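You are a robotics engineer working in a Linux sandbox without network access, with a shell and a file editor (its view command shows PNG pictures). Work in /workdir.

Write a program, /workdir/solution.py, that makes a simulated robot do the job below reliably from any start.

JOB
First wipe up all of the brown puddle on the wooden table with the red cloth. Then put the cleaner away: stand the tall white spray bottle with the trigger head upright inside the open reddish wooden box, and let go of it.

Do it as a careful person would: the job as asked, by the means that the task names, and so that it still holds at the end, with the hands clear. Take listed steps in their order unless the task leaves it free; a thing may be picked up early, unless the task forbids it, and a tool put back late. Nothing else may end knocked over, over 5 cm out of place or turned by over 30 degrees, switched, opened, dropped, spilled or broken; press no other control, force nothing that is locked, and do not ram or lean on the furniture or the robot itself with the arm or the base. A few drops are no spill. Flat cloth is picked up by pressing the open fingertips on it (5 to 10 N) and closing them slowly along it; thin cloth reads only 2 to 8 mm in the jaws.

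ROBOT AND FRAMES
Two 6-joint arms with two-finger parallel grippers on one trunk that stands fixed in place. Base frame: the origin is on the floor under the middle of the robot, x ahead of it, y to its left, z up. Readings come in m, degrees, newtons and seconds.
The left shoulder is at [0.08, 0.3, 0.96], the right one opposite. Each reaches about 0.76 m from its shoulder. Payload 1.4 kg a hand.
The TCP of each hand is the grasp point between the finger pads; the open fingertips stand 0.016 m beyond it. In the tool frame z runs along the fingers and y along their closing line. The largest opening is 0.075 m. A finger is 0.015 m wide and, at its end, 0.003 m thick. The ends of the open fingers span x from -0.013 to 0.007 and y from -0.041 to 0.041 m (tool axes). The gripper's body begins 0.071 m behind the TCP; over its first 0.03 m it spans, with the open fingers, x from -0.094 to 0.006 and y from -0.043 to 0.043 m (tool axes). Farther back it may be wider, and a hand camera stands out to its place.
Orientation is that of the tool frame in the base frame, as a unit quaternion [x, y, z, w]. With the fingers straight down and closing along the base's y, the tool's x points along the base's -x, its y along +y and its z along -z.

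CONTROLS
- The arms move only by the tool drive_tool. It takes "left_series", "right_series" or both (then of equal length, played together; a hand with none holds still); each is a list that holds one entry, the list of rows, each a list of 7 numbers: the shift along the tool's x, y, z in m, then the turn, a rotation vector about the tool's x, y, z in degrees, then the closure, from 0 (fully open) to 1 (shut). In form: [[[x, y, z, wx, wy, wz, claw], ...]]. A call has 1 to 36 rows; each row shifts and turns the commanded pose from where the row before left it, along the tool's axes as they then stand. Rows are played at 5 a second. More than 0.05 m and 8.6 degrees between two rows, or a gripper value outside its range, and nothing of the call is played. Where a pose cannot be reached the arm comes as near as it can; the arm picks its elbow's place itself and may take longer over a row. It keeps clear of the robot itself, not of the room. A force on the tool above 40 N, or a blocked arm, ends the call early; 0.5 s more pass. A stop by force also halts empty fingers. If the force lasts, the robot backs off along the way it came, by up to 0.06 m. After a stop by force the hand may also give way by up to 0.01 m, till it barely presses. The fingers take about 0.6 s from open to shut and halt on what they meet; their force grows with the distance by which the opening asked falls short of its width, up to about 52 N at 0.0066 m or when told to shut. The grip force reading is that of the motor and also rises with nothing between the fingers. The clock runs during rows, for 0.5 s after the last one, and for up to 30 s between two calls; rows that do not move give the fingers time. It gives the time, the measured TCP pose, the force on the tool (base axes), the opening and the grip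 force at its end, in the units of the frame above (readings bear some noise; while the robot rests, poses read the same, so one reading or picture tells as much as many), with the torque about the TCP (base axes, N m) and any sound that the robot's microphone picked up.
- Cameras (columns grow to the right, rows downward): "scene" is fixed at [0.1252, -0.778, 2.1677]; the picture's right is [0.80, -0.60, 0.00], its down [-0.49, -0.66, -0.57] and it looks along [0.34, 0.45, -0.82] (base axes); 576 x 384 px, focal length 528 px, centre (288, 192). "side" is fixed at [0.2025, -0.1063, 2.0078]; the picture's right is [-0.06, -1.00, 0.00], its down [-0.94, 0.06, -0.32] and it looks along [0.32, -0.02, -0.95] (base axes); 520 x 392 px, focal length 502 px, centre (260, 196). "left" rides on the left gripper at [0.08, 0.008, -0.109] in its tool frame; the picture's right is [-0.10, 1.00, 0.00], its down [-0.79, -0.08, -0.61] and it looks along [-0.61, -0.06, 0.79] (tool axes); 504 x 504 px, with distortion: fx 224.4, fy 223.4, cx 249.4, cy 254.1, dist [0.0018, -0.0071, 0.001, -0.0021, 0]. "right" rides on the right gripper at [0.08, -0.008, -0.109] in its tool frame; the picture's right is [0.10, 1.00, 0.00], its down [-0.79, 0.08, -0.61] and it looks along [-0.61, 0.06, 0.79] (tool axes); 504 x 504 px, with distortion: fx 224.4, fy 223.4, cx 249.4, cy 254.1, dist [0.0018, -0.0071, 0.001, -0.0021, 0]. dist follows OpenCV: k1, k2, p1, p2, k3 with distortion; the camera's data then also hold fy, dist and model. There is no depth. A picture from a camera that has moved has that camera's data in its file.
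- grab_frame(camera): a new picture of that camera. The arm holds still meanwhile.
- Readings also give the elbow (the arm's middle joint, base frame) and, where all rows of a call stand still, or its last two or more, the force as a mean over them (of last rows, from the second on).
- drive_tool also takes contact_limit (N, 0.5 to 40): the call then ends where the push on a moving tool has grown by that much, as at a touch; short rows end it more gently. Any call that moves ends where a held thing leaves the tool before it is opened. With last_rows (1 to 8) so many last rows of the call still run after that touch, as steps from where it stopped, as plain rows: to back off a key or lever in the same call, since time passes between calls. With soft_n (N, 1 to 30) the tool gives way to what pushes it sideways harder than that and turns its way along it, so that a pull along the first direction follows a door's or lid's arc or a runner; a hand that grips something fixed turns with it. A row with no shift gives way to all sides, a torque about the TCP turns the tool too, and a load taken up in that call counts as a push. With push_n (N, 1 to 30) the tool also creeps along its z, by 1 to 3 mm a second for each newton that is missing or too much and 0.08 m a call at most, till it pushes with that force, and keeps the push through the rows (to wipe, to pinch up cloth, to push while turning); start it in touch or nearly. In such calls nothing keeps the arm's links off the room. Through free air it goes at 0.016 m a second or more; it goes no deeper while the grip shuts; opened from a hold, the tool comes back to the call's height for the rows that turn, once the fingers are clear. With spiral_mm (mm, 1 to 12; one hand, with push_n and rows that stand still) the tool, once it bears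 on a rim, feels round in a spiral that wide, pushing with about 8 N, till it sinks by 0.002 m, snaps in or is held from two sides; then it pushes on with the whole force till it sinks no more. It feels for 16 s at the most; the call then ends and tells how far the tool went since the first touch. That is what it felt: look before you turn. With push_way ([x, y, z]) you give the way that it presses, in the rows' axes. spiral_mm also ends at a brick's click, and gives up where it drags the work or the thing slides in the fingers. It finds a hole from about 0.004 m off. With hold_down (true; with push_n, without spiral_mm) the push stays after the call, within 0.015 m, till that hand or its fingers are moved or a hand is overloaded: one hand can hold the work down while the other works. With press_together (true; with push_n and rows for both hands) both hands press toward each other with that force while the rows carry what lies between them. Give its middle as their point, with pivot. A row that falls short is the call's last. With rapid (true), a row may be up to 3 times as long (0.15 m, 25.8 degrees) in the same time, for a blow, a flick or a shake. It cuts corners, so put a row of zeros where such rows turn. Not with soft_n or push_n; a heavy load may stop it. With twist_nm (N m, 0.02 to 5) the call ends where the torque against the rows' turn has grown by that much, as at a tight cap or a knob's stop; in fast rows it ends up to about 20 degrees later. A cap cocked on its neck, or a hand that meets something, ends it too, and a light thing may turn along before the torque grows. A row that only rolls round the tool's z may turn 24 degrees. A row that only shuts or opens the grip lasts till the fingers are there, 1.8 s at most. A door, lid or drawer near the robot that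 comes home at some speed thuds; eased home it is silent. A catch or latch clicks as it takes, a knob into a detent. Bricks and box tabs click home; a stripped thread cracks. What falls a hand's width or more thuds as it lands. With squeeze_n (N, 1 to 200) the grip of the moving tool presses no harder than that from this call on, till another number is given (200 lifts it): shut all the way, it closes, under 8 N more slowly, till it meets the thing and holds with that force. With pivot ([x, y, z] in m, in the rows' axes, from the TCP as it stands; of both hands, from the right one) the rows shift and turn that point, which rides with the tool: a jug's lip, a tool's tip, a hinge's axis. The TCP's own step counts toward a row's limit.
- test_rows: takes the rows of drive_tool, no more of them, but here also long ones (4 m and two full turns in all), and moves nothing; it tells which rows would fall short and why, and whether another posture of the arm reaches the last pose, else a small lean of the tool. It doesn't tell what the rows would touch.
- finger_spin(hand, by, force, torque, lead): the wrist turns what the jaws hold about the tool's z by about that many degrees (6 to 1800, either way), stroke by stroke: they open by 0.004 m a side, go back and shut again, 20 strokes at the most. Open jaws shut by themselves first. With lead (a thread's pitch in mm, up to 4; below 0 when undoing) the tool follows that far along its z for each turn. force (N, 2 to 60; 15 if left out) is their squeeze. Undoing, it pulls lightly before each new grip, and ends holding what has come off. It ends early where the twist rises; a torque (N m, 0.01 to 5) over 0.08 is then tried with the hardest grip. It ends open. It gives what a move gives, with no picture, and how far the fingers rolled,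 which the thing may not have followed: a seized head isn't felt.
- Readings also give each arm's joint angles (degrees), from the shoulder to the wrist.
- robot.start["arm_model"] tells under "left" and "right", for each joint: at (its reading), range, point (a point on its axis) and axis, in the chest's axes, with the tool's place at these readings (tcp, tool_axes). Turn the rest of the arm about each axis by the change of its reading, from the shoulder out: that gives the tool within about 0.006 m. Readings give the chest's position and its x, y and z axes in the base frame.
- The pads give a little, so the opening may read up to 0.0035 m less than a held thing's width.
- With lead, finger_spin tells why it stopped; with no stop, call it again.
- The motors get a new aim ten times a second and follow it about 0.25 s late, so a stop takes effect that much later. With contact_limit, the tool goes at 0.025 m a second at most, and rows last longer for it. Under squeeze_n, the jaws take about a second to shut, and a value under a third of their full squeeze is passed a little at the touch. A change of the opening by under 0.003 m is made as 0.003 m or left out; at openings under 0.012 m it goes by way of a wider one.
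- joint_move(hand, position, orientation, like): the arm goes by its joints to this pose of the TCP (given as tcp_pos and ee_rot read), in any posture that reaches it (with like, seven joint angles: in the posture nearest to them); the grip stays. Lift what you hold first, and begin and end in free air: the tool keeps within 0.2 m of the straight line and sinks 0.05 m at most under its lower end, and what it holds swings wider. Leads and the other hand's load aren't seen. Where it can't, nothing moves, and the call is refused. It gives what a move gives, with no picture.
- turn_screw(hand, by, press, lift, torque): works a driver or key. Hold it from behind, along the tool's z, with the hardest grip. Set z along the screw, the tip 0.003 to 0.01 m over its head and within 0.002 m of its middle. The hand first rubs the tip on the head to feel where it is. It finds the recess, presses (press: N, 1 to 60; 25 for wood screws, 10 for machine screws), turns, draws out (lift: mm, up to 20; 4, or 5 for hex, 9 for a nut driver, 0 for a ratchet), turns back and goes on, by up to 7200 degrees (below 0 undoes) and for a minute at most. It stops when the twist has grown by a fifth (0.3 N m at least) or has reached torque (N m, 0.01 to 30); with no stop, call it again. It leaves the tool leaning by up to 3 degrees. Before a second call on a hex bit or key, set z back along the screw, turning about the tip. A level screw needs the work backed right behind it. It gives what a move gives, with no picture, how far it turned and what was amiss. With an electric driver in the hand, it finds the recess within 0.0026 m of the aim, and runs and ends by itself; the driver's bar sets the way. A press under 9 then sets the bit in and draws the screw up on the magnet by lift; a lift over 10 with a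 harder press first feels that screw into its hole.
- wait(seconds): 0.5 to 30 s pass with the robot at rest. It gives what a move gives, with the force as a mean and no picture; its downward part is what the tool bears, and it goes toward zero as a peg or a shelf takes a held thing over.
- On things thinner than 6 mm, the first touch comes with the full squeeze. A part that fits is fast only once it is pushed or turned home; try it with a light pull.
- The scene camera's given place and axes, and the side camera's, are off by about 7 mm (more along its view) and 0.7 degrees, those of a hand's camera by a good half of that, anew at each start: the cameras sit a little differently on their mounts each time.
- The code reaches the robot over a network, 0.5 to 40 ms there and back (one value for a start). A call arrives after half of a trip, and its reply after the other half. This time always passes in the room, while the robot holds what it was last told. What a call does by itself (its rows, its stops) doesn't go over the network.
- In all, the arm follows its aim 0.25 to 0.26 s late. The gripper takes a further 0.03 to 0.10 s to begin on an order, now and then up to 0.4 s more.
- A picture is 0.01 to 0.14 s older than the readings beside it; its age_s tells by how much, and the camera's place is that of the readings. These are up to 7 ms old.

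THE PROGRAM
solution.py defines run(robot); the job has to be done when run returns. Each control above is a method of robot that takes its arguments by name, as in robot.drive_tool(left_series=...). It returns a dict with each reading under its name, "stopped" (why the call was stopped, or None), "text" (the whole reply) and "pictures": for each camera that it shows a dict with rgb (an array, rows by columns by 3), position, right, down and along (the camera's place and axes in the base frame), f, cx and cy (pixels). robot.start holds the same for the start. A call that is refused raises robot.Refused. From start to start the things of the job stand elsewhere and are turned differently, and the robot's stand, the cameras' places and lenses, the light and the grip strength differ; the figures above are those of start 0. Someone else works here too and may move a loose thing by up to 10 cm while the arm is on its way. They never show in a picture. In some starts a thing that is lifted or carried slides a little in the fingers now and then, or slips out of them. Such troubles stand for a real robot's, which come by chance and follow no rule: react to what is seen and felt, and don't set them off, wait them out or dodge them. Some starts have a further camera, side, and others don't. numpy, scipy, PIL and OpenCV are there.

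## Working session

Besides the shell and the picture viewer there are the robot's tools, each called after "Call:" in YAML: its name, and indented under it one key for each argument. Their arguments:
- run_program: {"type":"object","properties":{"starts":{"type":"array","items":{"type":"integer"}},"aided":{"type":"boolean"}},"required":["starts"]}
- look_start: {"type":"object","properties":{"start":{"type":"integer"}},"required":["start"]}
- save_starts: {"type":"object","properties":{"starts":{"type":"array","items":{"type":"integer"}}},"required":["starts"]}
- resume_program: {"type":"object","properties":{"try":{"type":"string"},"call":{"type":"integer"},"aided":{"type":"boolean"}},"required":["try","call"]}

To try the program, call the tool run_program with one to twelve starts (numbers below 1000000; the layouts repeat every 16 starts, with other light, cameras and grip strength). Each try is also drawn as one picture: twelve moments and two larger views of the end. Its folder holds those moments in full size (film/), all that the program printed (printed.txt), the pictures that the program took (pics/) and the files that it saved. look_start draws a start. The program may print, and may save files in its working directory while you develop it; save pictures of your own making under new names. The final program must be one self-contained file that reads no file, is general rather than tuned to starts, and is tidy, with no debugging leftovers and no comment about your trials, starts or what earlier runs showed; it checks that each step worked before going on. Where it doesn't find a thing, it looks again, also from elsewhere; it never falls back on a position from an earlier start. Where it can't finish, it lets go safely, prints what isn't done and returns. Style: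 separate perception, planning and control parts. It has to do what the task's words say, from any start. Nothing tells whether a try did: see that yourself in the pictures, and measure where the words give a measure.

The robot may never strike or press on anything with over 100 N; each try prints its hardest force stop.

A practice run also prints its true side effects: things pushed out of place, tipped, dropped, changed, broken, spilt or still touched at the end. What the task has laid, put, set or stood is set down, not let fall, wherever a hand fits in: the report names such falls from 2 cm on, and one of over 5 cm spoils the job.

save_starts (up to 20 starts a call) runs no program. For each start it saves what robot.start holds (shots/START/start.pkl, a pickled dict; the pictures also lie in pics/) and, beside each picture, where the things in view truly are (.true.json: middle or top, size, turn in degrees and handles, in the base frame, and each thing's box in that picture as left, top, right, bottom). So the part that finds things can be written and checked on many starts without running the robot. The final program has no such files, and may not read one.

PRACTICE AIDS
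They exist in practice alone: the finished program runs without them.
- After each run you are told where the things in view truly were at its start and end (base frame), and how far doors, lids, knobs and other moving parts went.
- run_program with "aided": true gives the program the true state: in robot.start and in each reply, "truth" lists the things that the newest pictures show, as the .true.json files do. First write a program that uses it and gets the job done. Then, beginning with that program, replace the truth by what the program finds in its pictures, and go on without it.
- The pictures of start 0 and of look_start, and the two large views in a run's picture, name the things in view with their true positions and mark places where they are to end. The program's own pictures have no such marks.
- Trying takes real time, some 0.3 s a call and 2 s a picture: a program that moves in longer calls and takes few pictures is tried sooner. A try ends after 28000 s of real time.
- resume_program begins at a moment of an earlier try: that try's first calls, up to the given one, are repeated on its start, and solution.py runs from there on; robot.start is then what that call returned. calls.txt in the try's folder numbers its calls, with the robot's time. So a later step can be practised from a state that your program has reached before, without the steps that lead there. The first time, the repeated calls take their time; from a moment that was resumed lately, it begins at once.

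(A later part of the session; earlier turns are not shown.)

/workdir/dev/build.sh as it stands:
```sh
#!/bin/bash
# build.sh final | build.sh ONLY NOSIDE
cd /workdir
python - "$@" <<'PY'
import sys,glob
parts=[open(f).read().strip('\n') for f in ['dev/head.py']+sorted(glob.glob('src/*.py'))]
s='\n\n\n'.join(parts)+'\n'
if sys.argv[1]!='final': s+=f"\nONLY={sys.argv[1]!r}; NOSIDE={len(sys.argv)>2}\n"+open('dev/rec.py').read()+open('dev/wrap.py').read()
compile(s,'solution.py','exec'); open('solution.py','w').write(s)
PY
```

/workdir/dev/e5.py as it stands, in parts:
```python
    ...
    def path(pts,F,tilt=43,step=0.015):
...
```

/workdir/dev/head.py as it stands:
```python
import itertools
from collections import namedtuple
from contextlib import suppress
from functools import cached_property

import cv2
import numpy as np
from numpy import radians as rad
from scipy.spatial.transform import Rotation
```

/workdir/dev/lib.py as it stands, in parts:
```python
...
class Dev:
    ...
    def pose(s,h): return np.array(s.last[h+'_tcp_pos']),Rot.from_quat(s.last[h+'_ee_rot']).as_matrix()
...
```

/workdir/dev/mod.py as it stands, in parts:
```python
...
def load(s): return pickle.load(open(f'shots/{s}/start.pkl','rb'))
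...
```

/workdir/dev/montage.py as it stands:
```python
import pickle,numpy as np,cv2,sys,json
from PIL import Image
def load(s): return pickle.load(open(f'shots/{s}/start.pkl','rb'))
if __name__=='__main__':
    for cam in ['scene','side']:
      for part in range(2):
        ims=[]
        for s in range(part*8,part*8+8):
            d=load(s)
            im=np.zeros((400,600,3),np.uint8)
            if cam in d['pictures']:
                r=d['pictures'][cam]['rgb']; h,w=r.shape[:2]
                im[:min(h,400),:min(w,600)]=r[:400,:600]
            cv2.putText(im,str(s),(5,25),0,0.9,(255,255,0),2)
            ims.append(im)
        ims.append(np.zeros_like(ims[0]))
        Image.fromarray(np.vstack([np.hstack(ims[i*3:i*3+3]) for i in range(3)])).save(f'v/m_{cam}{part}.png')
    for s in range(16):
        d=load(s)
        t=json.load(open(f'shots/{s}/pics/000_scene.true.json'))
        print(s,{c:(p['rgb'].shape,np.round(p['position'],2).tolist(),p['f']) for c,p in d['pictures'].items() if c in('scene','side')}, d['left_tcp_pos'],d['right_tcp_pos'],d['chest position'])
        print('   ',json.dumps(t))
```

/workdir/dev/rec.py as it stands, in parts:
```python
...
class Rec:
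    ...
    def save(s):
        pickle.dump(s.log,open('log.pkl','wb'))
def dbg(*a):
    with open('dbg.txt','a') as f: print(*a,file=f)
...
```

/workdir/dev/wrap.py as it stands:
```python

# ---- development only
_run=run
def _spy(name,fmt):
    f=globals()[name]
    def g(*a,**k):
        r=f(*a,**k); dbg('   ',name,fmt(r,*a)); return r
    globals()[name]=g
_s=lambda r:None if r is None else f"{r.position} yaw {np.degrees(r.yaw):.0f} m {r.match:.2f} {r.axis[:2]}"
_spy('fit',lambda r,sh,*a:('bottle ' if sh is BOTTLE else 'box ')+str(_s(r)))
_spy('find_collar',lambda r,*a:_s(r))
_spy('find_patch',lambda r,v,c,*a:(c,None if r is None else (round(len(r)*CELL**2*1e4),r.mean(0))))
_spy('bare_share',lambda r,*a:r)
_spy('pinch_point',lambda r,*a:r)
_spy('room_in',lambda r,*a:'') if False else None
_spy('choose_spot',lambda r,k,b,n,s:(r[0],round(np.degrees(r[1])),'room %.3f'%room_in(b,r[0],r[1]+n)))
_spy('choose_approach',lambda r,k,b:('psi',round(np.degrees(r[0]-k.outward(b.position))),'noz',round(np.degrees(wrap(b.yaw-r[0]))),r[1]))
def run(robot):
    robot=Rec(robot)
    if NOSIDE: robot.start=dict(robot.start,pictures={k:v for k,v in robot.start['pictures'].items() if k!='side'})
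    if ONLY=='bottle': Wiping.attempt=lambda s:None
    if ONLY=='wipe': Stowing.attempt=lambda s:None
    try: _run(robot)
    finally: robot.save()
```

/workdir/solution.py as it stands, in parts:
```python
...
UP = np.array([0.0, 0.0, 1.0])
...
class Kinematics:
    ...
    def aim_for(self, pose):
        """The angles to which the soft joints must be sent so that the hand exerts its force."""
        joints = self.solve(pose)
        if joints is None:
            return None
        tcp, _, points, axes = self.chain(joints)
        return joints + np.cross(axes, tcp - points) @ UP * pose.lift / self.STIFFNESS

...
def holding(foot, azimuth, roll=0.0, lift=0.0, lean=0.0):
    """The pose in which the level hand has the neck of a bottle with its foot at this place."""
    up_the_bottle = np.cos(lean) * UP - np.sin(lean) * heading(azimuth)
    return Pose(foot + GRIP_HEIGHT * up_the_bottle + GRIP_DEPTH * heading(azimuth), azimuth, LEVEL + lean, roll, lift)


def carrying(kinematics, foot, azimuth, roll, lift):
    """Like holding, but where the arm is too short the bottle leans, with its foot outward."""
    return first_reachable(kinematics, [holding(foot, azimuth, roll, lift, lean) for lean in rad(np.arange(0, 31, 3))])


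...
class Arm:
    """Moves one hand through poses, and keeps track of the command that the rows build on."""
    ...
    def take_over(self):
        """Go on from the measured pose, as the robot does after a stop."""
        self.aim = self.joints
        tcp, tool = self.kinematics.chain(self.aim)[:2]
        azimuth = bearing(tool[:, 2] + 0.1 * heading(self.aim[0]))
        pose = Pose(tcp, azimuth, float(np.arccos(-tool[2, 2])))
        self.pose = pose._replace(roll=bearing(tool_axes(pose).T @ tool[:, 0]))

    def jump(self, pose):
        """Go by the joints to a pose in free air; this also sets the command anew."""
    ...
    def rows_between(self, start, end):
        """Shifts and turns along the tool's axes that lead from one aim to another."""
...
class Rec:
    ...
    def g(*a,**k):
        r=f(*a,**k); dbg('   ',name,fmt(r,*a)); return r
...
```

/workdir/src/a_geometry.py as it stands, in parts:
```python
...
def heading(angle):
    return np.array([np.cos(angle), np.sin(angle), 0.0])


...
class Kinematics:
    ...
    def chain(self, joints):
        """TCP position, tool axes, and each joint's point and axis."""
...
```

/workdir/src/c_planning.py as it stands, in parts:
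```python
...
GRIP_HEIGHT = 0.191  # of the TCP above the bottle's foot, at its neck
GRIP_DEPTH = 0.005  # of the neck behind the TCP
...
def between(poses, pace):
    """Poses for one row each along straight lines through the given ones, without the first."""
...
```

View /workdir/runs/020_start20/film.png

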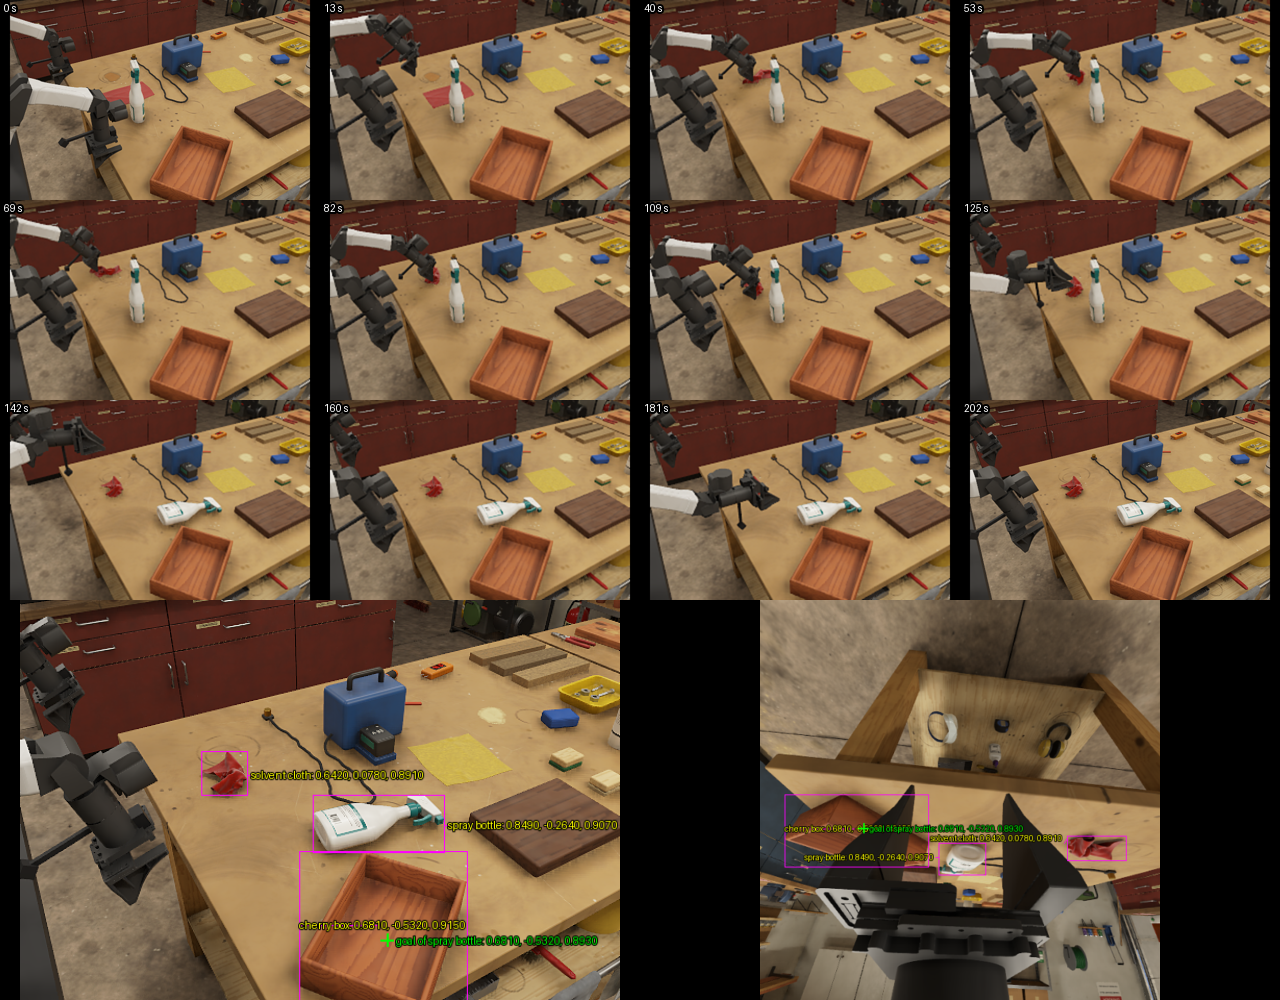

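```bash
cd /workdir && grep -rh -i "blocked" runs/*/printed.txt runs/*/dbg.txt 2>/dev/null | cut -c1-330 | sort | uniq | head -20; cat dev/r1.py dev/mod.py; ls runs; sed -n 40,50p runs/020_start18/calls.txt | cut -c1-200
```

```text
   TEXT ['stops so far: 1', 'stopped in row 8 (right hand): the arm was blocked; the commanded pose is now the measured one']
   TEXT ['stops so far: 2', 'stopped in row 6 (right hand): the arm was blocked; the commanded pose is now the measured one']
#18 t=20.9 right cmd [ 0.6253 -0.1535  1.2111] meas [ 0.6218 -0.1527  1.0814] dR [-6.  19.8  0.5] F [-3.1, -1.3, -2.2] w 0.0322 53.7 stop stopped in row 8 (right hand): the arm was blocked; the commanded pose is now the measured one []
#19 t=22.2 right cmd [ 0.6197 -0.2586  1.2076] meas [ 0.6174 -0.2575  1.076 ] dR [-2.9 21.3  0.4] F [-1.3, 0.9, -1.9] w 0.0308 51.0 stop stopped in row 3 (right hand): the arm was blocked; the commanded pose is now the measured one []
#23 t=33.5 right cmd [ 0.6265 -0.1532  1.1545] meas [ 0.6251 -0.1519  1.0784] lag 0.076 dR [-3.8 12.3  0.2] F [-1.5, -0.3, -0.4] w 0.032 52.7 stop stopped in row 2 (right hand): the arm was blocked; the commanded pose is now the measured one
#26 t=30.4 right cmd [ 0.7259 -0.3728  1.083 ] meas [ 0.7148 -0.3373  1.0821] dR [-0.9 -2.4  6.6] F [-3.1, 0.6, 0.6] w 0.032 53.8 stop stopped in row 6 (right hand): the arm was blocked; the commanded pose is now the measured one []
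#28 t=40.8 right cmd [ 0.6206 -0.2584  1.1583] meas [ 0.6202 -0.2596  1.0754] lag 0.083 dR [-2.2 14.2 -0.4] F [-0.3, -0.9, -0.5] w 0.0308 51.5 stop stopped in row 6 (right hand): the arm was blocked; the commanded pose is now the measured one
#28 t=42.1 right cmd [ 0.6422 -0.162   1.1534] meas [ 0.6423 -0.1623  1.0767] lag 0.077 dR [-5.2 12.7 -0.1] F [-0.8, -0.6, -1.3] w 0.0306 58.3 stop stopped in row 6 (right hand): the arm was blocked; the commanded pose is now the measured one
#3 t=105.2 drive right n=2 [0.6788, 0.0306, 1.0791] az 22.7 tilt 90.6 F [-1.1, 0.4, 0.1] w 0.0315 56.4 stops so far: 1 stopped in row 2 (right hand): the arm was blocked; the commanded pose is now the measured one
hold1    t=109.3 lag 0.183 ang 29.7 dq [ -0.2  -5.7  -4.9 -19.1  -0.1  -0. ] err [-0.001  0.002 -0.087] [-1.7 14.4  0.1] F [2.2, 0.0, -5.7] 0.0322 stopped in row 1 (right hand): the arm was blocked; the comm
hold1    t=109.4 lag 0.198 ang 30.8 dq [ -0.3  -6.5  -5.9 -18.3  -0.5   0.3] err [ 0.003  0.003 -0.101] [-2.2 15.5 -0.1] F [1.9, 0.3, -6.1] 0.0297 stopped in row 1 (right hand): the arm was blocked; the comm
hold1    t=84.6 lag 0.157 ang 28.1 dq [  0.1  -4.   -5.4 -18.6   0.1   0.1] err [-0.007 -0.002 -0.075] [-2.  13.5 -0.1] F [0.1, -0.9, -7.1] 0.0319 stopped in row 1 (right hand): the arm was blocked; the comm
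hold1    t=86.9 lag 0.170 ang 28.6 dq [  0.1  -4.8  -5.2 -18.5   0.1   0.1] err [-0.004 -0.002 -0.079] [-2.  13.5 -0.1] F [0.7, 1.2, -6.7] 0.0319 stopped in row 1 (right hand): the arm was blocked; the comm
hold1    t=87.4 lag 0.150 ang 28.9 dq [  0.2  -4.7  -4.4 -19.8   0.4   0.2] err [-0.003 -0.001 -0.076] [-2.3 14.7  0.3] F [0.1, 0.2, -6.4] 0.0297 stopped in row 1 (right hand): the arm was blocked; the comm
hold1    t=89.4 lag 0.182 ang 29.2 dq [  0.1  -5.   -6.3 -17.9   0.1   0. ] err [-0.001 -0.002 -0.085] [-1.9 13.9 -0.1] F [2.1, -0.5, -6.7] 0.0319 stopped in row 1 (right hand): the arm was blocked; the comm
hold1    t=91.3 lag 0.187 ang 29.6 dq [ -0.4  -6.3  -4.8 -18.4  -0.3   0. ] err [ 0.002  0.003 -0.09 ] [-1.8 14.3  0. ] F [1.3, 0.2, -6.0] 0.0319 stopped in row 1 (right hand): the arm was blocked; the comm
hold6    t=107.3 lag 0.181 ang 29.4 dq [  0.   -5.3  -5.3 -18.8   0.1   0.2] err [-0.002 -0.    -0.085] [-2.2 14.   0.1] F [1.2, 0.4, -6.9] 0.0297 stopped in row 6 (right hand): the arm was blocked; the comm
move22   t=82.5 lag 0.148 ang 28.5 dq [  0.6  -5.   -4.1 -19.5   1.    0. ] err [-0.001 -0.001 -0.074] [-1.8 14.5  0.3] F [-0.4, -0.9, -6.6] 0.0319 stopped in row 22 (right hand): the arm was blocked; the com
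move22   t=85.1 lag 0.148 ang 28.5 dq [  0.5  -4.6  -4.2 -19.5   1.   -0. ] err [-0.002 -0.001 -0.074] [-1.7 14.5  0.4] F [0.0, -0.2, -4.7] 0.0325 stopped in row 22 (right hand): the arm was blocked; the com
stopped in row 2 (right hand): the arm was blocked; the commanded pose is now the measured one
def run(robot):
    robot=Rec(robot)
    A=Arm(robot,'right'); k=Kinematics(robot.start,'right'); g=lambda c:robot.grab_frame(camera=c)
    foot=np.array([0.677,0.027,0.88]); az=rad(22.2); roll=rad(2.6)
    A.opening=0.0; A.pose=holding(foot,az,roll,0.0); A.aim=k.aim_for(A.pose)
    try:
        for f in (3.5,): A.move(holding(foot,az,roll,f)); g('side')
        for dz,f in ((0,5),(0,6),(0,7),(0.008,7),(0.016,7),(0.024,7),(0.035,7),(0.05,7)):
            A.jump(holding(foot+dz*UP,az,roll,f)); g('side')
    except Setback as e: dbg(e)
    g('right'); g('side'); robot.save()
import glob,sys,pickle,json
for f in ['dev/head.py']+sorted(glob.glob('src/[ab]_*.py')): exec(open(f).read())
from PIL import Image
np.set_printoptions(precision=3,suppress=True,linewidth=170)
def load(s): return pickle.load(open(f'shots/{s}/start.pkl','rb'))
def truth(s):
    out={}
    for f in glob.glob(f'shots/{s%16}/pics/*.true.json'): out.update({t['name']:t for t in json.load(open(f))['things']})
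    return out
def btruth(b):
    a=rad(b['yaw']+180); return at_height(np.array(b['centre'])-0.0035*heading(a),b['centre'][2]-0.135),a
def overlay(view,shape,p,R,img=None,col=(255,0,255)):
    img=view.rgb.copy() if img is None else img; m=shape.draw(view,p,R)
    e=(cv2.morphologyEx(m,cv2.MORPH_GRADIENT,np.ones((2,2),np.uint8))>0); img[e]=col; return img
def links(st,r=None):
    out=[]
    for h in ('left','right'):
        k=Kinematics(st,h); P=k.chain(rad(np.array((r or st)[h+'_joint angles'])[k.real]))[2]; out+=[P[1:3],P[2:4]]
    return out
002_start0
003_start1
004_start1
005_start1
006_start1
007_start8
008_start10
008_start15
008_start4
008_start7
009_start15
009_start4
009_start7
010_start15
010_start4
010_start7
014_start0
014_start1
014_start11
014_start12
014_start13
014_start14
014_start2
014_start3
014_start5
014_start6
014_start8
014_start9
015_start1
015_start15
015_start5
015_start8
016_start0
016_start1
016_start13
016_start5
017_start1
018_start1
019_start1
020_start18
020_start19
020_start20
020_start22
020_start23
020_start25
020_start26
020_start27
40 107.3 s drive_tool
41 110.0 s drive_tool
42 110.0 s grab_frame
43 110.3 s grab_frame
44 112.0 s drive_tool
45 113.1 s joint_move
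46 113.8 s joint_move
47 119.4 s drive_tool
48 120.7 s drive_tool
49 123.7 s drive_tool
50 127.2 s drive_tool
```

```bash
cd /workdir && cat > /tmp/q.py <<'E'
import sys; sys.path.insert(0,'dev')
from mod import *
import pickle
for s in (18,26,19,23,22,27,25):
    log=pickle.load(open(f'runs/020_start{s}/log.pkl','rb'))
    print('==',s)
    n=0
    for name,k,r in log:
        if name=='joint_move' and k['hand']=='right':
            n+=1
            if n>4: break
            print(np.round(k['position'],3),np.round(k['like'],0),'->',r['right_joint angles'],r['time'])
print(log[0][2]['arm_model']['right'])
E
python /tmp/q.py
```

```text
== 18
[ 0.31 -0.3   1.02] [ -0. -13.   0. 107.  66.  90.  -0.] -> [0.2, -13.1, 0.0, 106.4, 65.7, 89.8, -0.1] 2.4
[ 0.549 -0.224  1.3  ] [ -1.   0.   0.  88. -12.  61.   1.] -> [-0.9, 3.0, 0.0, 90.2, -3.9, 61.2, 1.1] 113.1
[ 0.552 -0.225  1.3  ] [ -1.   1.   0.  87. -12.  61.   1.] -> [-1.0, 3.1, 0.0, 90.2, -2.7, 61.1, 1.1] 113.8
[ 0.55  -0.227  1.299] [ -1.   1.   0.  88. -12.  60.   1.] -> [-1.3, 2.9, 0.0, 90.4, -4.2, 60.7, 1.2] 147.2
== 26
[ 0.31 -0.3   1.02] [ -0. -13.   0. 107.  66.  90.  -0.] -> [0.2, -12.6, 0.0, 106.5, 65.9, 89.8, -0.2] 2.4
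[ 0.51  -0.111  1.299] [ 29.  -3.   0.  93. -14. 107.  -2.] -> [28.8, -0.3, 0.0, 95.4, -4.1, 106.9, -1.8] 114.5
[ 0.512 -0.11   1.3  ] [ 29.  -3.   0.  93. -14. 107.  -2.] -> [28.7, -0.3, 0.0, 95.4, -3.8, 106.9, -1.8] 115.2
[ 0.514 -0.105  1.301] [ 29.  -2.   0.  92. -14. 106.  -2.] -> [28.5, 1.0, 0.0, 94.0, -3.7, 105.3, -1.9] 148.5
== 19
[ 0.31 -0.3   1.02] [  0. -13.   0. 107.  66.  90.  -0.] -> [0.1, -12.8, 0.0, 106.7, 65.5, 90.0, -0.2] 2.4
[0.617 0.034 1.293] [ 26.  38.   0.  44. -10.  71.   8.] -> [25.5, 41.9, 0.0, 45.6, 0.7, 70.5, 7.3] 121.7
[ 0.724 -0.265  1.294] [ -3.  44.   0.  36. -11.  70.   9.] -> [-5.5, 48.3, 0.0, 37.8, 0.2, 72.0, 7.5] 122.8
== 23
[ 0.31 -0.3   1.02] [  0. -13.   0. 107.  66.  90.   0.] -> [0.0, -12.8, 0.0, 106.6, 66.1, 89.9, -0.1] 2.4
[ 0.594 -0.163  1.329] [ 18.  12.   0.  70.  -7. 102.   3.] -> [17.4, 15.5, 0.0, 72.7, 2.2, 101.1, 3.4] 118.6
[ 0.681 -0.374  1.338] [-7. 33.  0. 42. -3. 90.  3.] -> [-9.1, 35.8, 0.0, 46.3, 7.1, 90.5, 2.5] 119.7
== 22
[ 0.31 -0.3   1.02] [ -0. -13.   0. 107.  66.  90.  -0.] -> [0.1, -12.8, 0.0, 106.4, 65.6, 90.0, 0.0] 2.4
[ 0.68 -0.17  1.3 ] [10. 31.  0. 50. -7. 82. -2.] -> [9.8, 35.4, 0.0, 53.2, 2.5, 81.8, -2.6] 118.7
[ 0.606 -0.388  1.262] [-24.  24.   0.  63.  -8.  31.  -2.] -> [-25.4, 28.1, 0.0, 65.2, -0.7, 32.4, -3.1] 119.8
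== 27
[ 0.31 -0.3   1.02] [ -0. -13.   0. 107.  66.  90.  -0.] -> [0.0, -13.1, 0.0, 106.8, 66.1, 89.8, -0.2] 2.2
[ 0.608 -0.124  1.319] [10. 21.  0. 58. -4. 61. -2.] -> [9.7, 23.5, 0.0, 60.9, 5.1, 61.1, -1.8] 119.5
[ 0.588 -0.439  1.313] [-25.  15.   0.  68.  -6.  56.  -2.] -> [-25.9, 19.4, 0.0, 70.3, 3.9, 58.2, -3.3] 120.6
== 25
[ 0.31 -0.3   1.02] [ -0. -13.   0. 107.  66.  90.  -0.] -> [-0.1, -12.7, 0.0, 106.3, 66.0, 90.1, -0.4] 2.4
[ 0.504 -0.157  1.316] [10. -6.  0. 91. -8. 66. -1.] -> [9.4, -3.4, 0.0, 93.6, -0.7, 66.4, -1.1] 140.9
[ 0.648 -0.406  1.329] [-16.  27.   0.  49.  -1.  70.  -1.] -> [-16.5, 29.2, 0.0, 52.6, 8.4, 70.9, -1.8] 142.1
{'at': [-0.22, 26.71, 0.0, 93.32, 59.48, 90.38, -0.32], 'range': [[-148.0, 173.0], [-88.0, 118.0], [0.0, 0.0], [2.0, 175.0], [-88.0, 88.0], [2.0, 178.0], [-118.0, 118.0]], 'point': [[0.06, -0.3, -0.0409], [0.08, -0.3001, 0.0], [0.08, -0.3001, 0.0], [0.1987, -0.3005, 0.2358], [0.4408, -0.3014, 0.1652], [0.4809, -0.3016, 0.0915], [0.4418, -0.3017, 0.0559]], 'axis': [[0.0, 0.0, 1.0], [0.0038, 1.0, 0.0], [0.0, 0.0, 0.0], [0.0038, 1.0, 0.0], [0.0038, 1.0, 0.0], [-1.0, 0.0038, -0.0086], [0.0086, -0.0067, -0.9999]], 'slides': [False, False, False, False, False, False, False], 'tcp': [0.3989, -0.3026, -0.0755], 'tool_axes': [[-1.0, -0.0018, -0.0086], [-0.0017, 1.0, -0.0067], [0.0086, -0.0067, -0.9999]]}
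```

```bash
cd /workdir && cat > dev/res.sh <<'E'
#!/bin/bash
# res.sh file : source + rec + experiment
cd /workdir; dev/build.sh final; cat dev/rec.py $1 >> solution.py
E
chmod +x dev/res.sh; cat > dev/r2.py <<'E'
def run(robot):
    robot=Rec(robot)
    A=Arm(robot,'right'); k=A.kinematics; g=lambda c:robot.grab_frame(camera=c)
    foot=np.array([0.559,-0.228,0.876]); az=rad(28.8); roll=rad(0)
    A.opening=0.0; A.pose=holding(foot,az,roll,3.5); A.aim=k.aim_for(A.pose)
    def drive(poses,**kw):
        rows=[];last=A.aim
        for p in poses:
            aim=k.aim_for(p); rows+=[r+[1.0] for r in A.rows_between(last,aim)]; last=aim
        r=robot.drive_tool(right_series=[rows],**kw); A.readings=r; A.aim=last; A.pose=poses[-1]
        if r['stopped']: A.take_over()
        g('side'); return r
    H=lambda f,dz,a=az: carrying(k,f+dz*UP,a,roll,7.0)
    r=drive([H(foot,0),H(foot,0.05),H(foot,0.10)],soft_n=30)
    if r['stopped']: A.jump(H(foot,0.1))
    r=drive([H(foot,0.13),H(foot,0.16)],contact_limit=30)
    if r['stopped']: A.jump(H(foot,0.16))
    box=np.array([0.713,-0.528,0.876])
    for t in (1,0.75,0.5,0.25):
        p=H(foot+t*(box-foot),0.16,az+t*(rad(16)-az)); dbg(t,p,np.degrees(k.aim_for(p)))
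        try: A.jump(p); g('side'); break
        except Setback as e: dbg(e)
    robot.save()
E
dev/res.sh dev/r2.py
```

```text
(no output)
```

Call:
resume_program:
  try: "020_start18"
  call: 44
  aided: true

```text
start 18: the program ran to its end; ended at 118 s after 7 calls; force stops 0; side effects: spray cleaner is still touched; picture: runs/021_start18/film.png
truly, at the start (base frame, m): solvent cloth middle [0.683, 0.008, 0.881], its own corners [[0.573, 0.079, 0.881], [0.574, -0.06, 0.881], [0.79, -0.058, 0.881], [0.789, 0.08, 0.881]], 100% lying open; spray bottle middle [0.559, -0.228, 1.015], turned 114.0 degrees; cherry box middle [0.712, -0.525, 0.915], turned 40.0 degrees; spray bottle trigger middle [0.574, -0.262, 1.105], turned to -0.0 degrees (shut 0.0, open 20.0)
truly, at the end (base frame, m): solvent cloth middle [0.659, 0.086, 0.887], its own corners [[0.584, 0.065, 0.881], [0.607, 0.093, 0.889], [0.697, 0.149, 0.881], [0.699, 0.152, 0.886]], 36% lying open; spray bottle middle [0.669, -0.474, 1.163], turned 102.0 degrees; cherry box middle [0.712, -0.525, 0.915], turned 40.0 degrees; spray bottle trigger middle [0.673, -0.511, 1.253], turned to -0.0 degrees (shut 0.0, open 20.0)
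truly, parts that move: spray bottle trigger turns from 0 (shut) to 20 (open) degrees: -0 at the start, -0 to -0 on the way, -0 at the end; inflator pressure dial turns from 0 (shut) to 180 (open) degrees: 0 at the start, 0 to 0 on the way, 0 at the end
```

```bash
cd /workdir && cat $(ls -d runs/* | tail -1)/dbg.txt | cut -c1-300
```

```text
#1 t=113.5 drive right n=5 [0.5684, -0.2271, 1.1564] az 28.3 tilt 89.0 F [-0.2, 1.0, -11.1] w 0.0317 55.7
#2 look side spray bott [0.565, -0.23, 1.099] yaw 114.0 tilt 2 cherry box [0.712, -0.525, 0.915] yaw 40.0 tilt 0
#3 t=116.4 drive right n=2 [0.5673, -0.2281, 1.2229] az 28.2 tilt 89.4 F [-5.0, 0.5, -11.3] w 0.0317 55.6
#4 look side spray bott [0.564, -0.231, 1.166] yaw 114.0 tilt 1 cherry box [0.712, -0.525, 0.915] yaw 40.0 tilt 0
1 Pose(position=array([ 0.68 , -0.538,  1.223]), azimuth=np.float64(0.2792526803190927), tilt=np.float64(1.7802358370342162), roll=np.float64(0.0), lift=7.0) [-32.098  49.244  28.899 -18.509  44.837  13.044]
the robot refused a move (it found no way there; nothing moved)
0.75 Pose(position=array([ 0.67 , -0.455,  1.227]), azimuth=np.float64(0.3351032163829113), tilt=np.float64(1.6231562043547265), roll=np.float64(0.0), lift=7.0) [-24.993  36.879  39.881  -3.892  46.226   2.911]
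#5 t=117.7 joint right n=0 [0.6691, -0.4661, 1.2207] az 17.4 tilt 92.4 F [-7.3, 2.3, -9.9] w 0.0317 55.8
#6 look side spray bott [0.669, -0.474, 1.163] yaw 102.0 tilt 2 cherry box [0.712, -0.525, 0.915] yaw 40.0 tilt 0
```

```bash
cd /workdir && sed -n '/choose_approach/,$p' runs/020_start19/dbg.txt | head -24 | cut -c1-200; cat > dev/r2.py <<'E'
def run(robot):
    robot=Rec(robot)
    A=Arm(robot,'right'); k=A.kinematics; g=lambda c:robot.grab_frame(camera=c)
    az=A.pose.azimuth; roll=A.pose.roll; foot=A.position-GRIP_HEIGHT*UP-GRIP_DEPTH*heading(az)
    A.opening=0.0; A.pose=holding(foot,az,roll,3.5); A.aim=k.aim_for(A.pose)
    def drive(poses,**kw):
        rows=[];last=A.aim
        for p in poses:
            aim=k.aim_for(p); rows+=[r+[1.0] for r in A.rows_between(last,aim)]; last=aim
        r=robot.drive_tool(right_series=[rows],**kw); A.readings=r; A.aim=last; A.pose=poses[-1]
        dbg(kw,'cmd',k.chain(last)[0],'dq',np.degrees(last-A.joints))
        if r['stopped']: A.take_over(); A.jump(poses[-1])
        g('side'); return r
    H=lambda f,dz,a=az: carrying(k,f+dz*UP,a,roll,7.0)
    drive([H(foot,0),H(foot,0.05),H(foot,0.10)],contact_limit=30)
    drive([H(foot,0.10)]*3,contact_limit=30)
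    drive([H(foot,0.11)],contact_limit=30)
    drive([H(foot,0.12)],soft_n=30)
    drive([H(foot,0.13)],twist_nm=5)
    drive([H(foot,0.14)],rapid=True)
    drive([H(foot,0.15)])
    robot.save()
E
dev/res.sh dev/r2.py
```

```text
    choose_approach ('psi', 12, 'noz', -180, 0.075)
#33 t=106.4 drive right n=4 [0.3106, -0.3, 1.0194] az -0.2 tilt 20.0 F [0.4, 0.4, 0.6] w 0.0751 0.1
#34 t=109.4 drive right n=12 [0.5007, -0.0639, 1.0926] az 44.4 tilt 89.2 F [-5.2, -2.9, -2.3] w 0.0751 0.0
#35 look right spray bott [0.622, 0.054, 1.015] yaw 44.0 tilt 0 cherry box [0.751, -0.255, 0.915] yaw 172.0 tilt 0
    find_collar [0.633 0.047 1.059] yaw -135 m 0.86 [ 0.094 -0.059]
#36 t=111.7 drive right n=7 [0.5647, -0.0242, 1.0289] az 44.7 tilt 89.7 F [-3.1, -1.3, 2.4] w 0.0751 0.0
#37 look right spray bott [0.622, 0.054, 1.015] yaw 44.0 tilt 0 cherry box [0.751, -0.255, 0.915] yaw 172.0 tilt 0
    find_collar [0.639 0.043 1.063] yaw -138 m 0.88 [ 0.097 -0.059]
#38 t=113.9 drive right n=7 [0.6056, 0.0074, 1.0371] az 44.9 tilt 90.6 F [-6.0, -4.3, -0.4] w 0.0751 0.1
#39 look right spray bott [0.622, 0.054, 1.015] yaw 44.0 tilt 0 cherry box [0.751, -0.255, 0.915] yaw 172.0 tilt 0
    find_collar [0.64  0.047 1.069] yaw -140 m 0.84 [ 0.108 -0.052]
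#40 t=116.2 drive right n=7 [0.6431, 0.0476, 1.0445] az 44.9 tilt 90.8 F [-6.3, -4.1, -1.7] w 0.0751 0.1
#41 t=118.6 drive right n=8 [0.642, 0.0499, 1.0442] az 45.4 tilt 90.4 F [-3.8, -2.4, 0.9] w 0.0299 56.0
#42 look side spray bott [0.625, 0.052, 1.015] yaw 44.0 tilt 1 cherry box [0.751, -0.255, 0.915] yaw 172.0 tilt 0
    fit bottle [0.631 0.059 0.88 ] yaw -134 m 0.69 [0. 0.]
#43 look side spray bott [0.625, 0.052, 1.015] yaw 44.0 tilt 1 cherry box [0.751, -0.255, 0.915] yaw 172.0 tilt 0
    fit box [ 0.752 -0.249  0.88 ] yaw -8 m 0.94 [0. 0.]
    choose_spot (array([ 0.761, -0.261,  0.863]), 18, 'room 0.039')
#44 t=120.6 drive right n=3 [0.6418, 0.0504, 1.0457] az 45.4 tilt 90.7 F [-5.1, -3.7, -4.3] w 0.0299 55.6
#45 t=121.7 joint right n=0 [0.637, 0.0432, 1.1908] az 45.1 tilt 91.6 F [8.3, 5.5, -2.6] w 0.0299 55.4
#46 t=122.8 joint right n=0 [0.7526, -0.3101, 1.1826] az 12.5 tilt 93.4 F [10.6, -5.6, -1.6] w 0.0299 55.8
#47 look side spray bott [0.737, -0.31, 1.165] yaw 8.0 tilt 6 cherry box [0.751, -0.255, 0.915] yaw 172.0 tilt 0
    fit box [ 0.752 -0.249  0.88 ] yaw -8 m 0.78 [0. 0.]
#48 t=128.1 drive right n=23 [0.7634, -0.2598, 1.0564] az 18.2 tilt 89.3 F [1.9, -1.2, -1.0] w 0.0299 55.3
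```

Call:
resume_program:
  try: "020_start19"
  call: 44
  aided: true

```text
start 19: the program ran to its end; ended at 140 s after 20 calls; force stops 0; side effects: spray cleaner is still touched; picture: runs/022_start19/film.png
truly, at the start (base frame, m): solvent cloth middle [0.683, 0.258, 0.881], its own corners [[0.573, 0.329, 0.881], [0.574, 0.19, 0.881], [0.79, 0.192, 0.881], [0.789, 0.33, 0.881]], 100% lying open; spray bottle middle [0.622, 0.054, 1.015], turned 44.0 degrees; cherry box middle [0.751, -0.255, 0.915], turned 172.0 degrees
truly, at the end (base frame, m): solvent cloth middle [0.674, 0.281, 0.887], its own corners [[0.613, 0.294, 0.881], [0.632, 0.286, 0.881], [0.694, 0.31, 0.882], [0.7, 0.31, 0.881]], 43% lying open; spray bottle middle [0.629, 0.053, 1.13], turned 37.0 degrees; cherry box middle [0.751, -0.255, 0.915], turned 172.0 degrees; spray bottle trigger middle [0.6, 0.027, 1.219], turned to -0.0 degrees (shut 0.0, open 20.0); inflator hose middle [0.879, 0.269, 0.885]
truly, parts that move: inflator pressure dial turns from 0 (shut) to 180 (open) degrees: 0 at the start, 0 to 0 on the way, 0 at the end; spray bottle trigger turns from 0 (shut) to 20 (open) degrees: -0 at the start, -0 to -0 on the way, -0 at the end
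```

```bash
cd /workdir && cat $(ls -d runs/* | tail -1)/dbg.txt | cut -c1-300
```

```text
#1 t=127.6 drive right n=6 [0.6411, 0.0486, 1.053] az 45.8 tilt 77.6 F [-4.2, -2.7, -6.1] w 0.0303 56.0 stops so far: 1 stopped in row 6 (right hand): the arm was blocked; the commanded pose is now the measured one
{'contact_limit': 30} cmd [0.63  0.045 1.241] dq [  0.659  -7.486  -4.564 -16.048   2.397   0.107]
#2 t=128.4 joint right n=0 [0.6462, 0.0477, 1.1037] az 43.5 tilt 84.8 F [7.3, 2.4, -9.2] w 0.0299 55.9 stops so far: 1
#3 look side spray bott [0.627, 0.05, 1.072] yaw 41.0 tilt 4 cherry box [0.751, -0.255, 0.915] yaw 172.0 tilt 0
#4 t=130.1 drive right n=3 [0.6386, 0.0442, 1.0528] az 43.8 tilt 75.5 F [-4.8, -1.0, -7.7] w 0.0303 55.9 stops so far: 2 stopped in row 3 (right hand): the arm was blocked; the commanded pose is now the measured one
{'contact_limit': 30} cmd [0.63  0.045 1.241] dq [  0.359  -6.686  -4.264 -19.348  -0.003   0.507]
#5 t=130.9 joint right n=0 [0.6483, 0.0489, 1.1023] az 43.3 tilt 84.8 F [0.9, -0.5, -12.9] w 0.0299 56.4 stops so far: 2
#6 look side spray bott [0.631, 0.052, 1.07] yaw 41.0 tilt 2 cherry box [0.751, -0.255, 0.915] yaw 172.0 tilt 0
#7 t=132.4 drive right n=1 [0.6396, 0.0452, 1.053] az 43.8 tilt 74.4 F [3.5, 0.9, -4.6] w 0.0303 55.8 stops so far: 3 stopped in row 1 (right hand): the arm was blocked; the commanded pose is now the measured one
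{'contact_limit': 30} cmd [0.629 0.045 1.251] dq [  0.159  -7.28   -4.515 -19.395  -0.403   0.707]
#8 t=133.2 joint right n=0 [0.6466, 0.0488, 1.1194] az 43.2 tilt 85.8 F [9.2, 4.6, -7.4] w 0.0303 55.8 stops so far: 3
#9 look side spray bott [0.631, 0.053, 1.088] yaw 41.0 tilt 3 cherry box [0.751, -0.255, 0.915] yaw 172.0 tilt 0
#10 t=134.5 drive right n=1 [0.6393, 0.0451, 1.0534] az 43.8 tilt 73.2 F [2.2, 1.0, -3.4] w 0.0303 56.0 stops so far: 4 stopped in row 1 (right hand): the arm was blocked; the commanded pose is now the measured one
{'soft_n': 30} cmd [0.629 0.044 1.261] dq [  0.159  -7.465  -5.245 -19.867  -0.403   0.807]
#11 t=135.3 joint right n=0 [0.6495, 0.0499, 1.1273] az 42.9 tilt 85.6 F [-1.2, -1.9, -9.2] w 0.0303 55.3 stops so far: 4
#12 look side spray bott [0.634, 0.055, 1.094] yaw 40.0 tilt 4 cherry box [0.751, -0.255, 0.915] yaw 172.0 tilt 0
#13 t=136.1 drive right n=1 [0.6477, 0.0495, 1.1438] az 43.0 tilt 86.2 F [-8.2, -4.8, -14.3] w 0.0296 53.9 stops so far: 4
{'twist_nm': 5} cmd [0.628 0.044 1.271] dq [  0.159  -4.6    -3.749 -10.611  -0.503   0.207]
#14 look side spray bott [0.631, 0.054, 1.106] yaw 37.0 tilt 2 cherry box [0.751, -0.255, 0.915] yaw 172.0 tilt 0
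#15 t=137.3 drive right n=1 [0.6415, 0.0459, 1.0816] az 43.6 tilt 73.7 F [0.7, 0.0, -6.0] w 0.0296 54.2 stops so far: 5 stopped in row 1 (right hand): the arm was blocked; the commanded pose is now the measured one
{'rapid': True} cmd [0.627 0.043 1.28 ] dq [  0.159  -7.179  -4.228 -20.53   -0.603   0.807]
#16 t=138.2 joint right n=0 [0.6468, 0.05, 1.154] az 43.3 tilt 86.2 F [6.3, 1.8, -6.8] w 0.0296 54.1 stops so far: 5
#17 look side spray bott [0.629, 0.054, 1.117] yaw 38.0 tilt 2 cherry box [0.751, -0.255, 0.915] yaw 172.0 tilt 0
#18 t=139.4 drive right n=1 [0.6405, 0.0464, 1.0925] az 43.9 tilt 73.7 F [-0.7, -1.0, -6.4] w 0.0296 53.7 stops so far: 6 stopped in row 1 (right hand): the arm was blocked; the commanded pose is now the measured one
{} cmd [0.626 0.043 1.29 ] dq [  0.159  -6.366  -5.67  -19.867  -0.203   0.807]
#19 t=140.2 joint right n=0 [0.6475, 0.0495, 1.1667] az 43.1 tilt 86.2 F [8.6, 4.4, -3.7] w 0.0296 53.6 stops so far: 6
#20 look side spray bott [0.629, 0.053, 1.13] yaw 37.0 tilt 2 cherry box [0.751, -0.255, 0.915] yaw 172.0 tilt 0
```

```bash
cd /workdir && cat > dev/r2.py <<'E'
def run(robot):
    robot=Rec(robot)
    A=Arm(robot,'right'); k=A.kinematics; g=lambda c:robot.grab_frame(camera=c)
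    az=A.pose.azimuth; roll=A.pose.roll; foot=A.position-GRIP_HEIGHT*UP-GRIP_DEPTH*heading(az)
    A.opening=0.0; A.pose=holding(foot,az,roll,3.5); A.aim=k.aim_for(A.pose)
    try:
        for p in between([A.pose,holding(foot,az,roll,7.0),holding(foot+0.16*UP,az,roll,7.0)],0.012):
            A.jump(p); g('side')
    except Setback as e: dbg(e)
    g('scene'); g('right'); robot.wait(seconds=1); g('scene'); g('side')
    robot.save()
E
dev/res.sh dev/r2.py
```

```text
(no output)
```

Call:
resume_program:
  try: "020_start20"
  call: 44
  aided: true

```text
start 20: the program ran to its end; ended at 150 s after 39 calls; force stops 0; side effects: spray cleaner is still touched; picture: runs/023_start20/film.png
truly, at the start (base frame, m): solvent cloth middle [0.683, 0.008, 0.881], its own corners [[0.573, 0.079, 0.881], [0.574, -0.06, 0.881], [0.79, -0.058, 0.881], [0.789, 0.08, 0.881]], 100% lying open; spray bottle middle [0.645, -0.165, 1.015], turned 74.0 degrees; cherry box middle [0.681, -0.532, 0.915], turned -54.0 degrees; spray bottle trigger middle [0.635, -0.201, 1.105], turned to -0.0 degrees (shut 0.0, open 20.0)
truly, at the end (base frame, m): solvent cloth middle [0.642, 0.078, 0.891], its own corners [[0.59, 0.044, 0.883], [0.65, 0.035, 0.881], [0.69, 0.152, 0.881], [0.588, 0.143, 0.886]], 38% lying open; spray bottle middle [0.642, -0.162, 1.154], turned 61.0 degrees; cherry box middle [0.681, -0.532, 0.915], turned -54.0 degrees; spray bottle trigger middle [0.634, -0.198, 1.244], turned to -0.0 degrees (shut 0.0, open 20.0)
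truly, parts that move: spray bottle trigger turns from 0 (shut) to 20 (open) degrees: -0 at the start, -0 to -0 on the way, -0 at the end; inflator pressure dial turns from 0 (shut) to 180 (open) degrees: 0 at the start, 0 to 0 on the way, 0 at the end; inflator switch turns from 0 (shut) to 50 (open) degrees: -0 at the start, -0 to -0 on the way, -0 at the end
```

```bash
cd /workdir && cat $(ls -d runs/* | tail -1)/dbg.txt | cut -c1-300
```

```text
#1 t=135.1 joint right n=0 [0.6436, -0.1652, 1.0885] az -14.4 tilt 90.8 F [6.5, 3.9, -3.1] w 0.0325 57.9
#2 look side spray bott [0.648, -0.165, 1.015] yaw 77.0 tilt 0 cherry box [0.681, -0.532, 0.915] yaw -54.0 tilt 0
#3 t=135.9 joint right n=0 [0.6438, -0.1657, 1.089] az -14.3 tilt 90.8 F [2.5, 2.0, -5.6] w 0.0325 58.1
#4 look side spray bott [0.648, -0.165, 1.015] yaw 77.0 tilt 0 cherry box [0.681, -0.532, 0.915] yaw -54.0 tilt 0
#5 t=136.6 joint right n=0 [0.6434, -0.165, 1.0894] az -14.3 tilt 90.9 F [4.8, 1.4, -6.0] w 0.0325 58.4
#6 look side spray bott [0.648, -0.165, 1.015] yaw 77.0 tilt 0 cherry box [0.681, -0.532, 0.915] yaw -54.0 tilt 0
#7 t=137.4 joint right n=0 [0.6434, -0.1645, 1.0901] az -14.1 tilt 90.3 F [-1.8, -1.1, -11.4] w 0.0325 58.4
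#8 look side spray bott [0.647, -0.165, 1.015] yaw 78.0 tilt 1 cherry box [0.681, -0.532, 0.915] yaw -54.0 tilt 0
#9 t=138.2 joint right n=0 [0.6432, -0.1644, 1.0913] az -13.9 tilt 88.9 F [0.5, 0.0, -10.9] w 0.0325 58.7
#10 look side spray bott [0.645, -0.164, 1.016] yaw 78.0 tilt 3 cherry box [0.681, -0.532, 0.915] yaw -54.0 tilt 0
#11 t=139.0 joint right n=0 [0.644, -0.1647, 1.1048] az -13.9 tilt 88.9 F [6.7, 2.4, -9.0] w 0.0338 1.0
#12 look side spray bott [0.644, -0.159, 1.017] yaw 59.0 tilt 6 cherry box [0.681, -0.532, 0.915] yaw -54.0 tilt 0
#13 t=139.8 joint right n=0 [0.6434, -0.1643, 1.11] az -13.8 tilt 88.3 F [-2.8, -1.1, -13.0] w 0.0331 59.0
#14 look side spray bott [0.642, -0.159, 1.019] yaw 59.0 tilt 7 cherry box [0.681, -0.532, 0.915] yaw -54.0 tilt 0
#15 t=140.6 joint right n=0 [0.6444, -0.1634, 1.1217] az -13.8 tilt 88.3 F [-5.1, -1.8, -12.8] w 0.0331 59.4
#16 look side spray bott [0.644, -0.159, 1.031] yaw 59.0 tilt 7 cherry box [0.681, -0.532, 0.915] yaw -54.0 tilt 0
#17 t=141.4 joint right n=0 [0.6451, -0.1632, 1.1327] az -13.7 tilt 88.1 F [-0.9, 0.3, -12.4] w 0.0338 0.0
#18 look side spray bott [0.644, -0.158, 1.04] yaw 58.0 tilt 8 cherry box [0.681, -0.532, 0.915] yaw -54.0 tilt 0
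#19 t=142.2 joint right n=0 [0.645, -0.1628, 1.1456] az -13.5 tilt 88.3 F [5.0, 0.7, -8.3] w 0.0329 59.0
#20 look side spray bott [0.645, -0.159, 1.053] yaw 58.0 tilt 7 cherry box [0.681, -0.532, 0.915] yaw -54.0 tilt 0
#21 t=143.0 joint right n=0 [0.6451, -0.1629, 1.1594] az -13.6 tilt 88.6 F [-0.8, -1.3, -11.5] w 0.0329 58.9
#22 look side spray bott [0.646, -0.158, 1.067] yaw 58.0 tilt 7 cherry box [0.681, -0.532, 0.915] yaw -54.0 tilt 0
#23 t=143.8 joint right n=0 [0.6443, -0.1633, 1.1732] az -13.5 tilt 88.7 F [-2.8, -1.9, -11.0] w 0.0329 58.9
#24 look side spray bott [0.645, -0.159, 1.081] yaw 58.0 tilt 7 cherry box [0.681, -0.532, 0.915] yaw -54.0 tilt 0
#25 t=144.6 joint right n=0 [0.6428, -0.1636, 1.1892] az -13.6 tilt 89.0 F [-4.2, -2.1, -11.7] w 0.0329 59.1
#26 look side spray bott [0.645, -0.159, 1.097] yaw 58.0 tilt 6 cherry box [0.681, -0.532, 0.915] yaw -54.0 tilt 0
#27 t=145.4 joint right n=0 [0.6407, -0.1643, 1.2076] az -13.5 tilt 89.6 F [-9.3, -4.3, -14.5] w 0.0329 58.5
#28 look side spray bott [0.644, -0.159, 1.116] yaw 58.0 tilt 6 cherry box [0.681, -0.532, 0.915] yaw -54.0 tilt 0
#29 t=146.2 joint right n=0 [0.6401, -0.1651, 1.2201] az -13.6 tilt 89.6 F [-7.5, -2.7, -13.2] w 0.0327 59.1
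#30 look side spray bott [0.641, -0.163, 1.13] yaw 61.0 tilt 7 cherry box [0.681, -0.532, 0.915] yaw -54.0 tilt 0
#31 t=147.1 joint right n=0 [0.6395, -0.1646, 1.2329] az -13.5 tilt 89.9 F [-7.7, -4.0, -15.6] w 0.0327 58.5
#32 look side spray bott [0.642, -0.163, 1.142] yaw 61.0 tilt 6 cherry box [0.681, -0.532, 0.915] yaw -54.0 tilt 0
#33 t=147.9 joint right n=0 [0.64, -0.1647, 1.2444] az -13.5 tilt 89.9 F [-8.3, -4.0, -13.7] w 0.0327 58.9
#34 look side spray bott [0.642, -0.162, 1.154] yaw 61.0 tilt 6 cherry box [0.681, -0.532, 0.915] yaw -54.0 tilt 0
#35 look scene spray bott [0.642, -0.162, 1.154] yaw 61.0 tilt 6 cherry box [0.681, -0.532, 0.915] yaw -54.0 tilt 0
#36 look right spray bott [0.642, -0.162, 1.154] yaw 61.0 tilt 6 cherry box [0.681, -0.532, 0.915] yaw -54.0 tilt 0
#37 t=149.5 wait right n=0 [0.64, -0.1648, 1.2446] az -13.6 tilt 89.9 F [-5.7, -2.7, -13.3] w 0.0327 59.2
#38 look scene spray bott [0.642, -0.162, 1.154] yaw 61.0 tilt 6 cherry box [0.681, -0.532, 0.915] yaw -54.0 tilt 0
#39 look side spray bott [0.642, -0.162, 1.154] yaw 61.0 tilt 6 cherry box [0.681, -0.532, 0.915] yaw -54.0 tilt 0
```

```bash
cd /workdir && ls runs/023_start20/pics | tail -12; ls runs/023_start20/film; cat dev/zoom.py; cat dev/sheet.py
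```

```text
094_side.json
094_side.png
097_side.json
097_side.png
098_scene.json
098_scene.png
099_right.json
099_right.png
101_scene.json
101_scene.png
102_side.json
102_side.png
00_0s.png
01_13s.png
02_40s.png
03_53s.png
04_69s.png
05_82s.png
06_90s.png
07_109s.png
08_125s.png
09_140s.png
10_148s.png
11_150s.png
import sys; sys.path.insert(0,'dev')
from montage import *
ims=[]
for s in [0,5,8,9,10,12,15,13,7,14]:
    d=load(s); t=json.load(open(f'shots/{s}/pics/000_scene.true.json'))
    b=[x for x in t['things'] if x['name']=='spray bottle'][0]['box']
    cx,cy=(b[0]+b[2])//2,(b[1]+b[3])//2
    r=d['pictures']['scene']['rgb'][cy-70:cy+70,cx-45:cx+45]
    ims.append(cv2.resize(r,None,fx=4,fy=4,interpolation=cv2.INTER_CUBIC))
Image.fromarray(np.vstack([np.hstack(ims[:5]),np.hstack(ims[5:])])).save('v/z.png')
import sys,glob,numpy as np,cv2
from PIL import Image
def sheet(files,out,cols=3,scale=1):
    ims=[np.array(Image.open(f).convert('RGB')) for f in files]
    H=max(i.shape[0] for i in ims);W=max(i.shape[1] for i in ims)
    rows=(len(ims)+cols-1)//cols
    S=np.zeros((rows*H,cols*W,3),np.uint8)
    for k,(i,f) in enumerate(zip(ims,files)):
        i=i.copy(); cv2.putText(i,f.split('/')[-1][:-4],(4,16),0,0.5,(0,255,255),1)
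        S[k//cols*H:k//cols*H+i.shape[0],k%cols*W:k%cols*W+i.shape[1]]=i
    if scale!=1: S=cv2.resize(S,None,fx=scale,fy=scale,interpolation=cv2.INTER_AREA)
    Image.fromarray(S).save(out)
if __name__=='__main__':
    import argparse
    a=argparse.ArgumentParser(); a.add_argument('f',nargs='+'); a.add_argument('-c',type=int,default=3); a.add_argument('-s',type=float,default=1); a.add_argument('-o',default='v/s.png')
    a=a.parse_args(); sheet(a.f,a.o,a.c,a.s)
```

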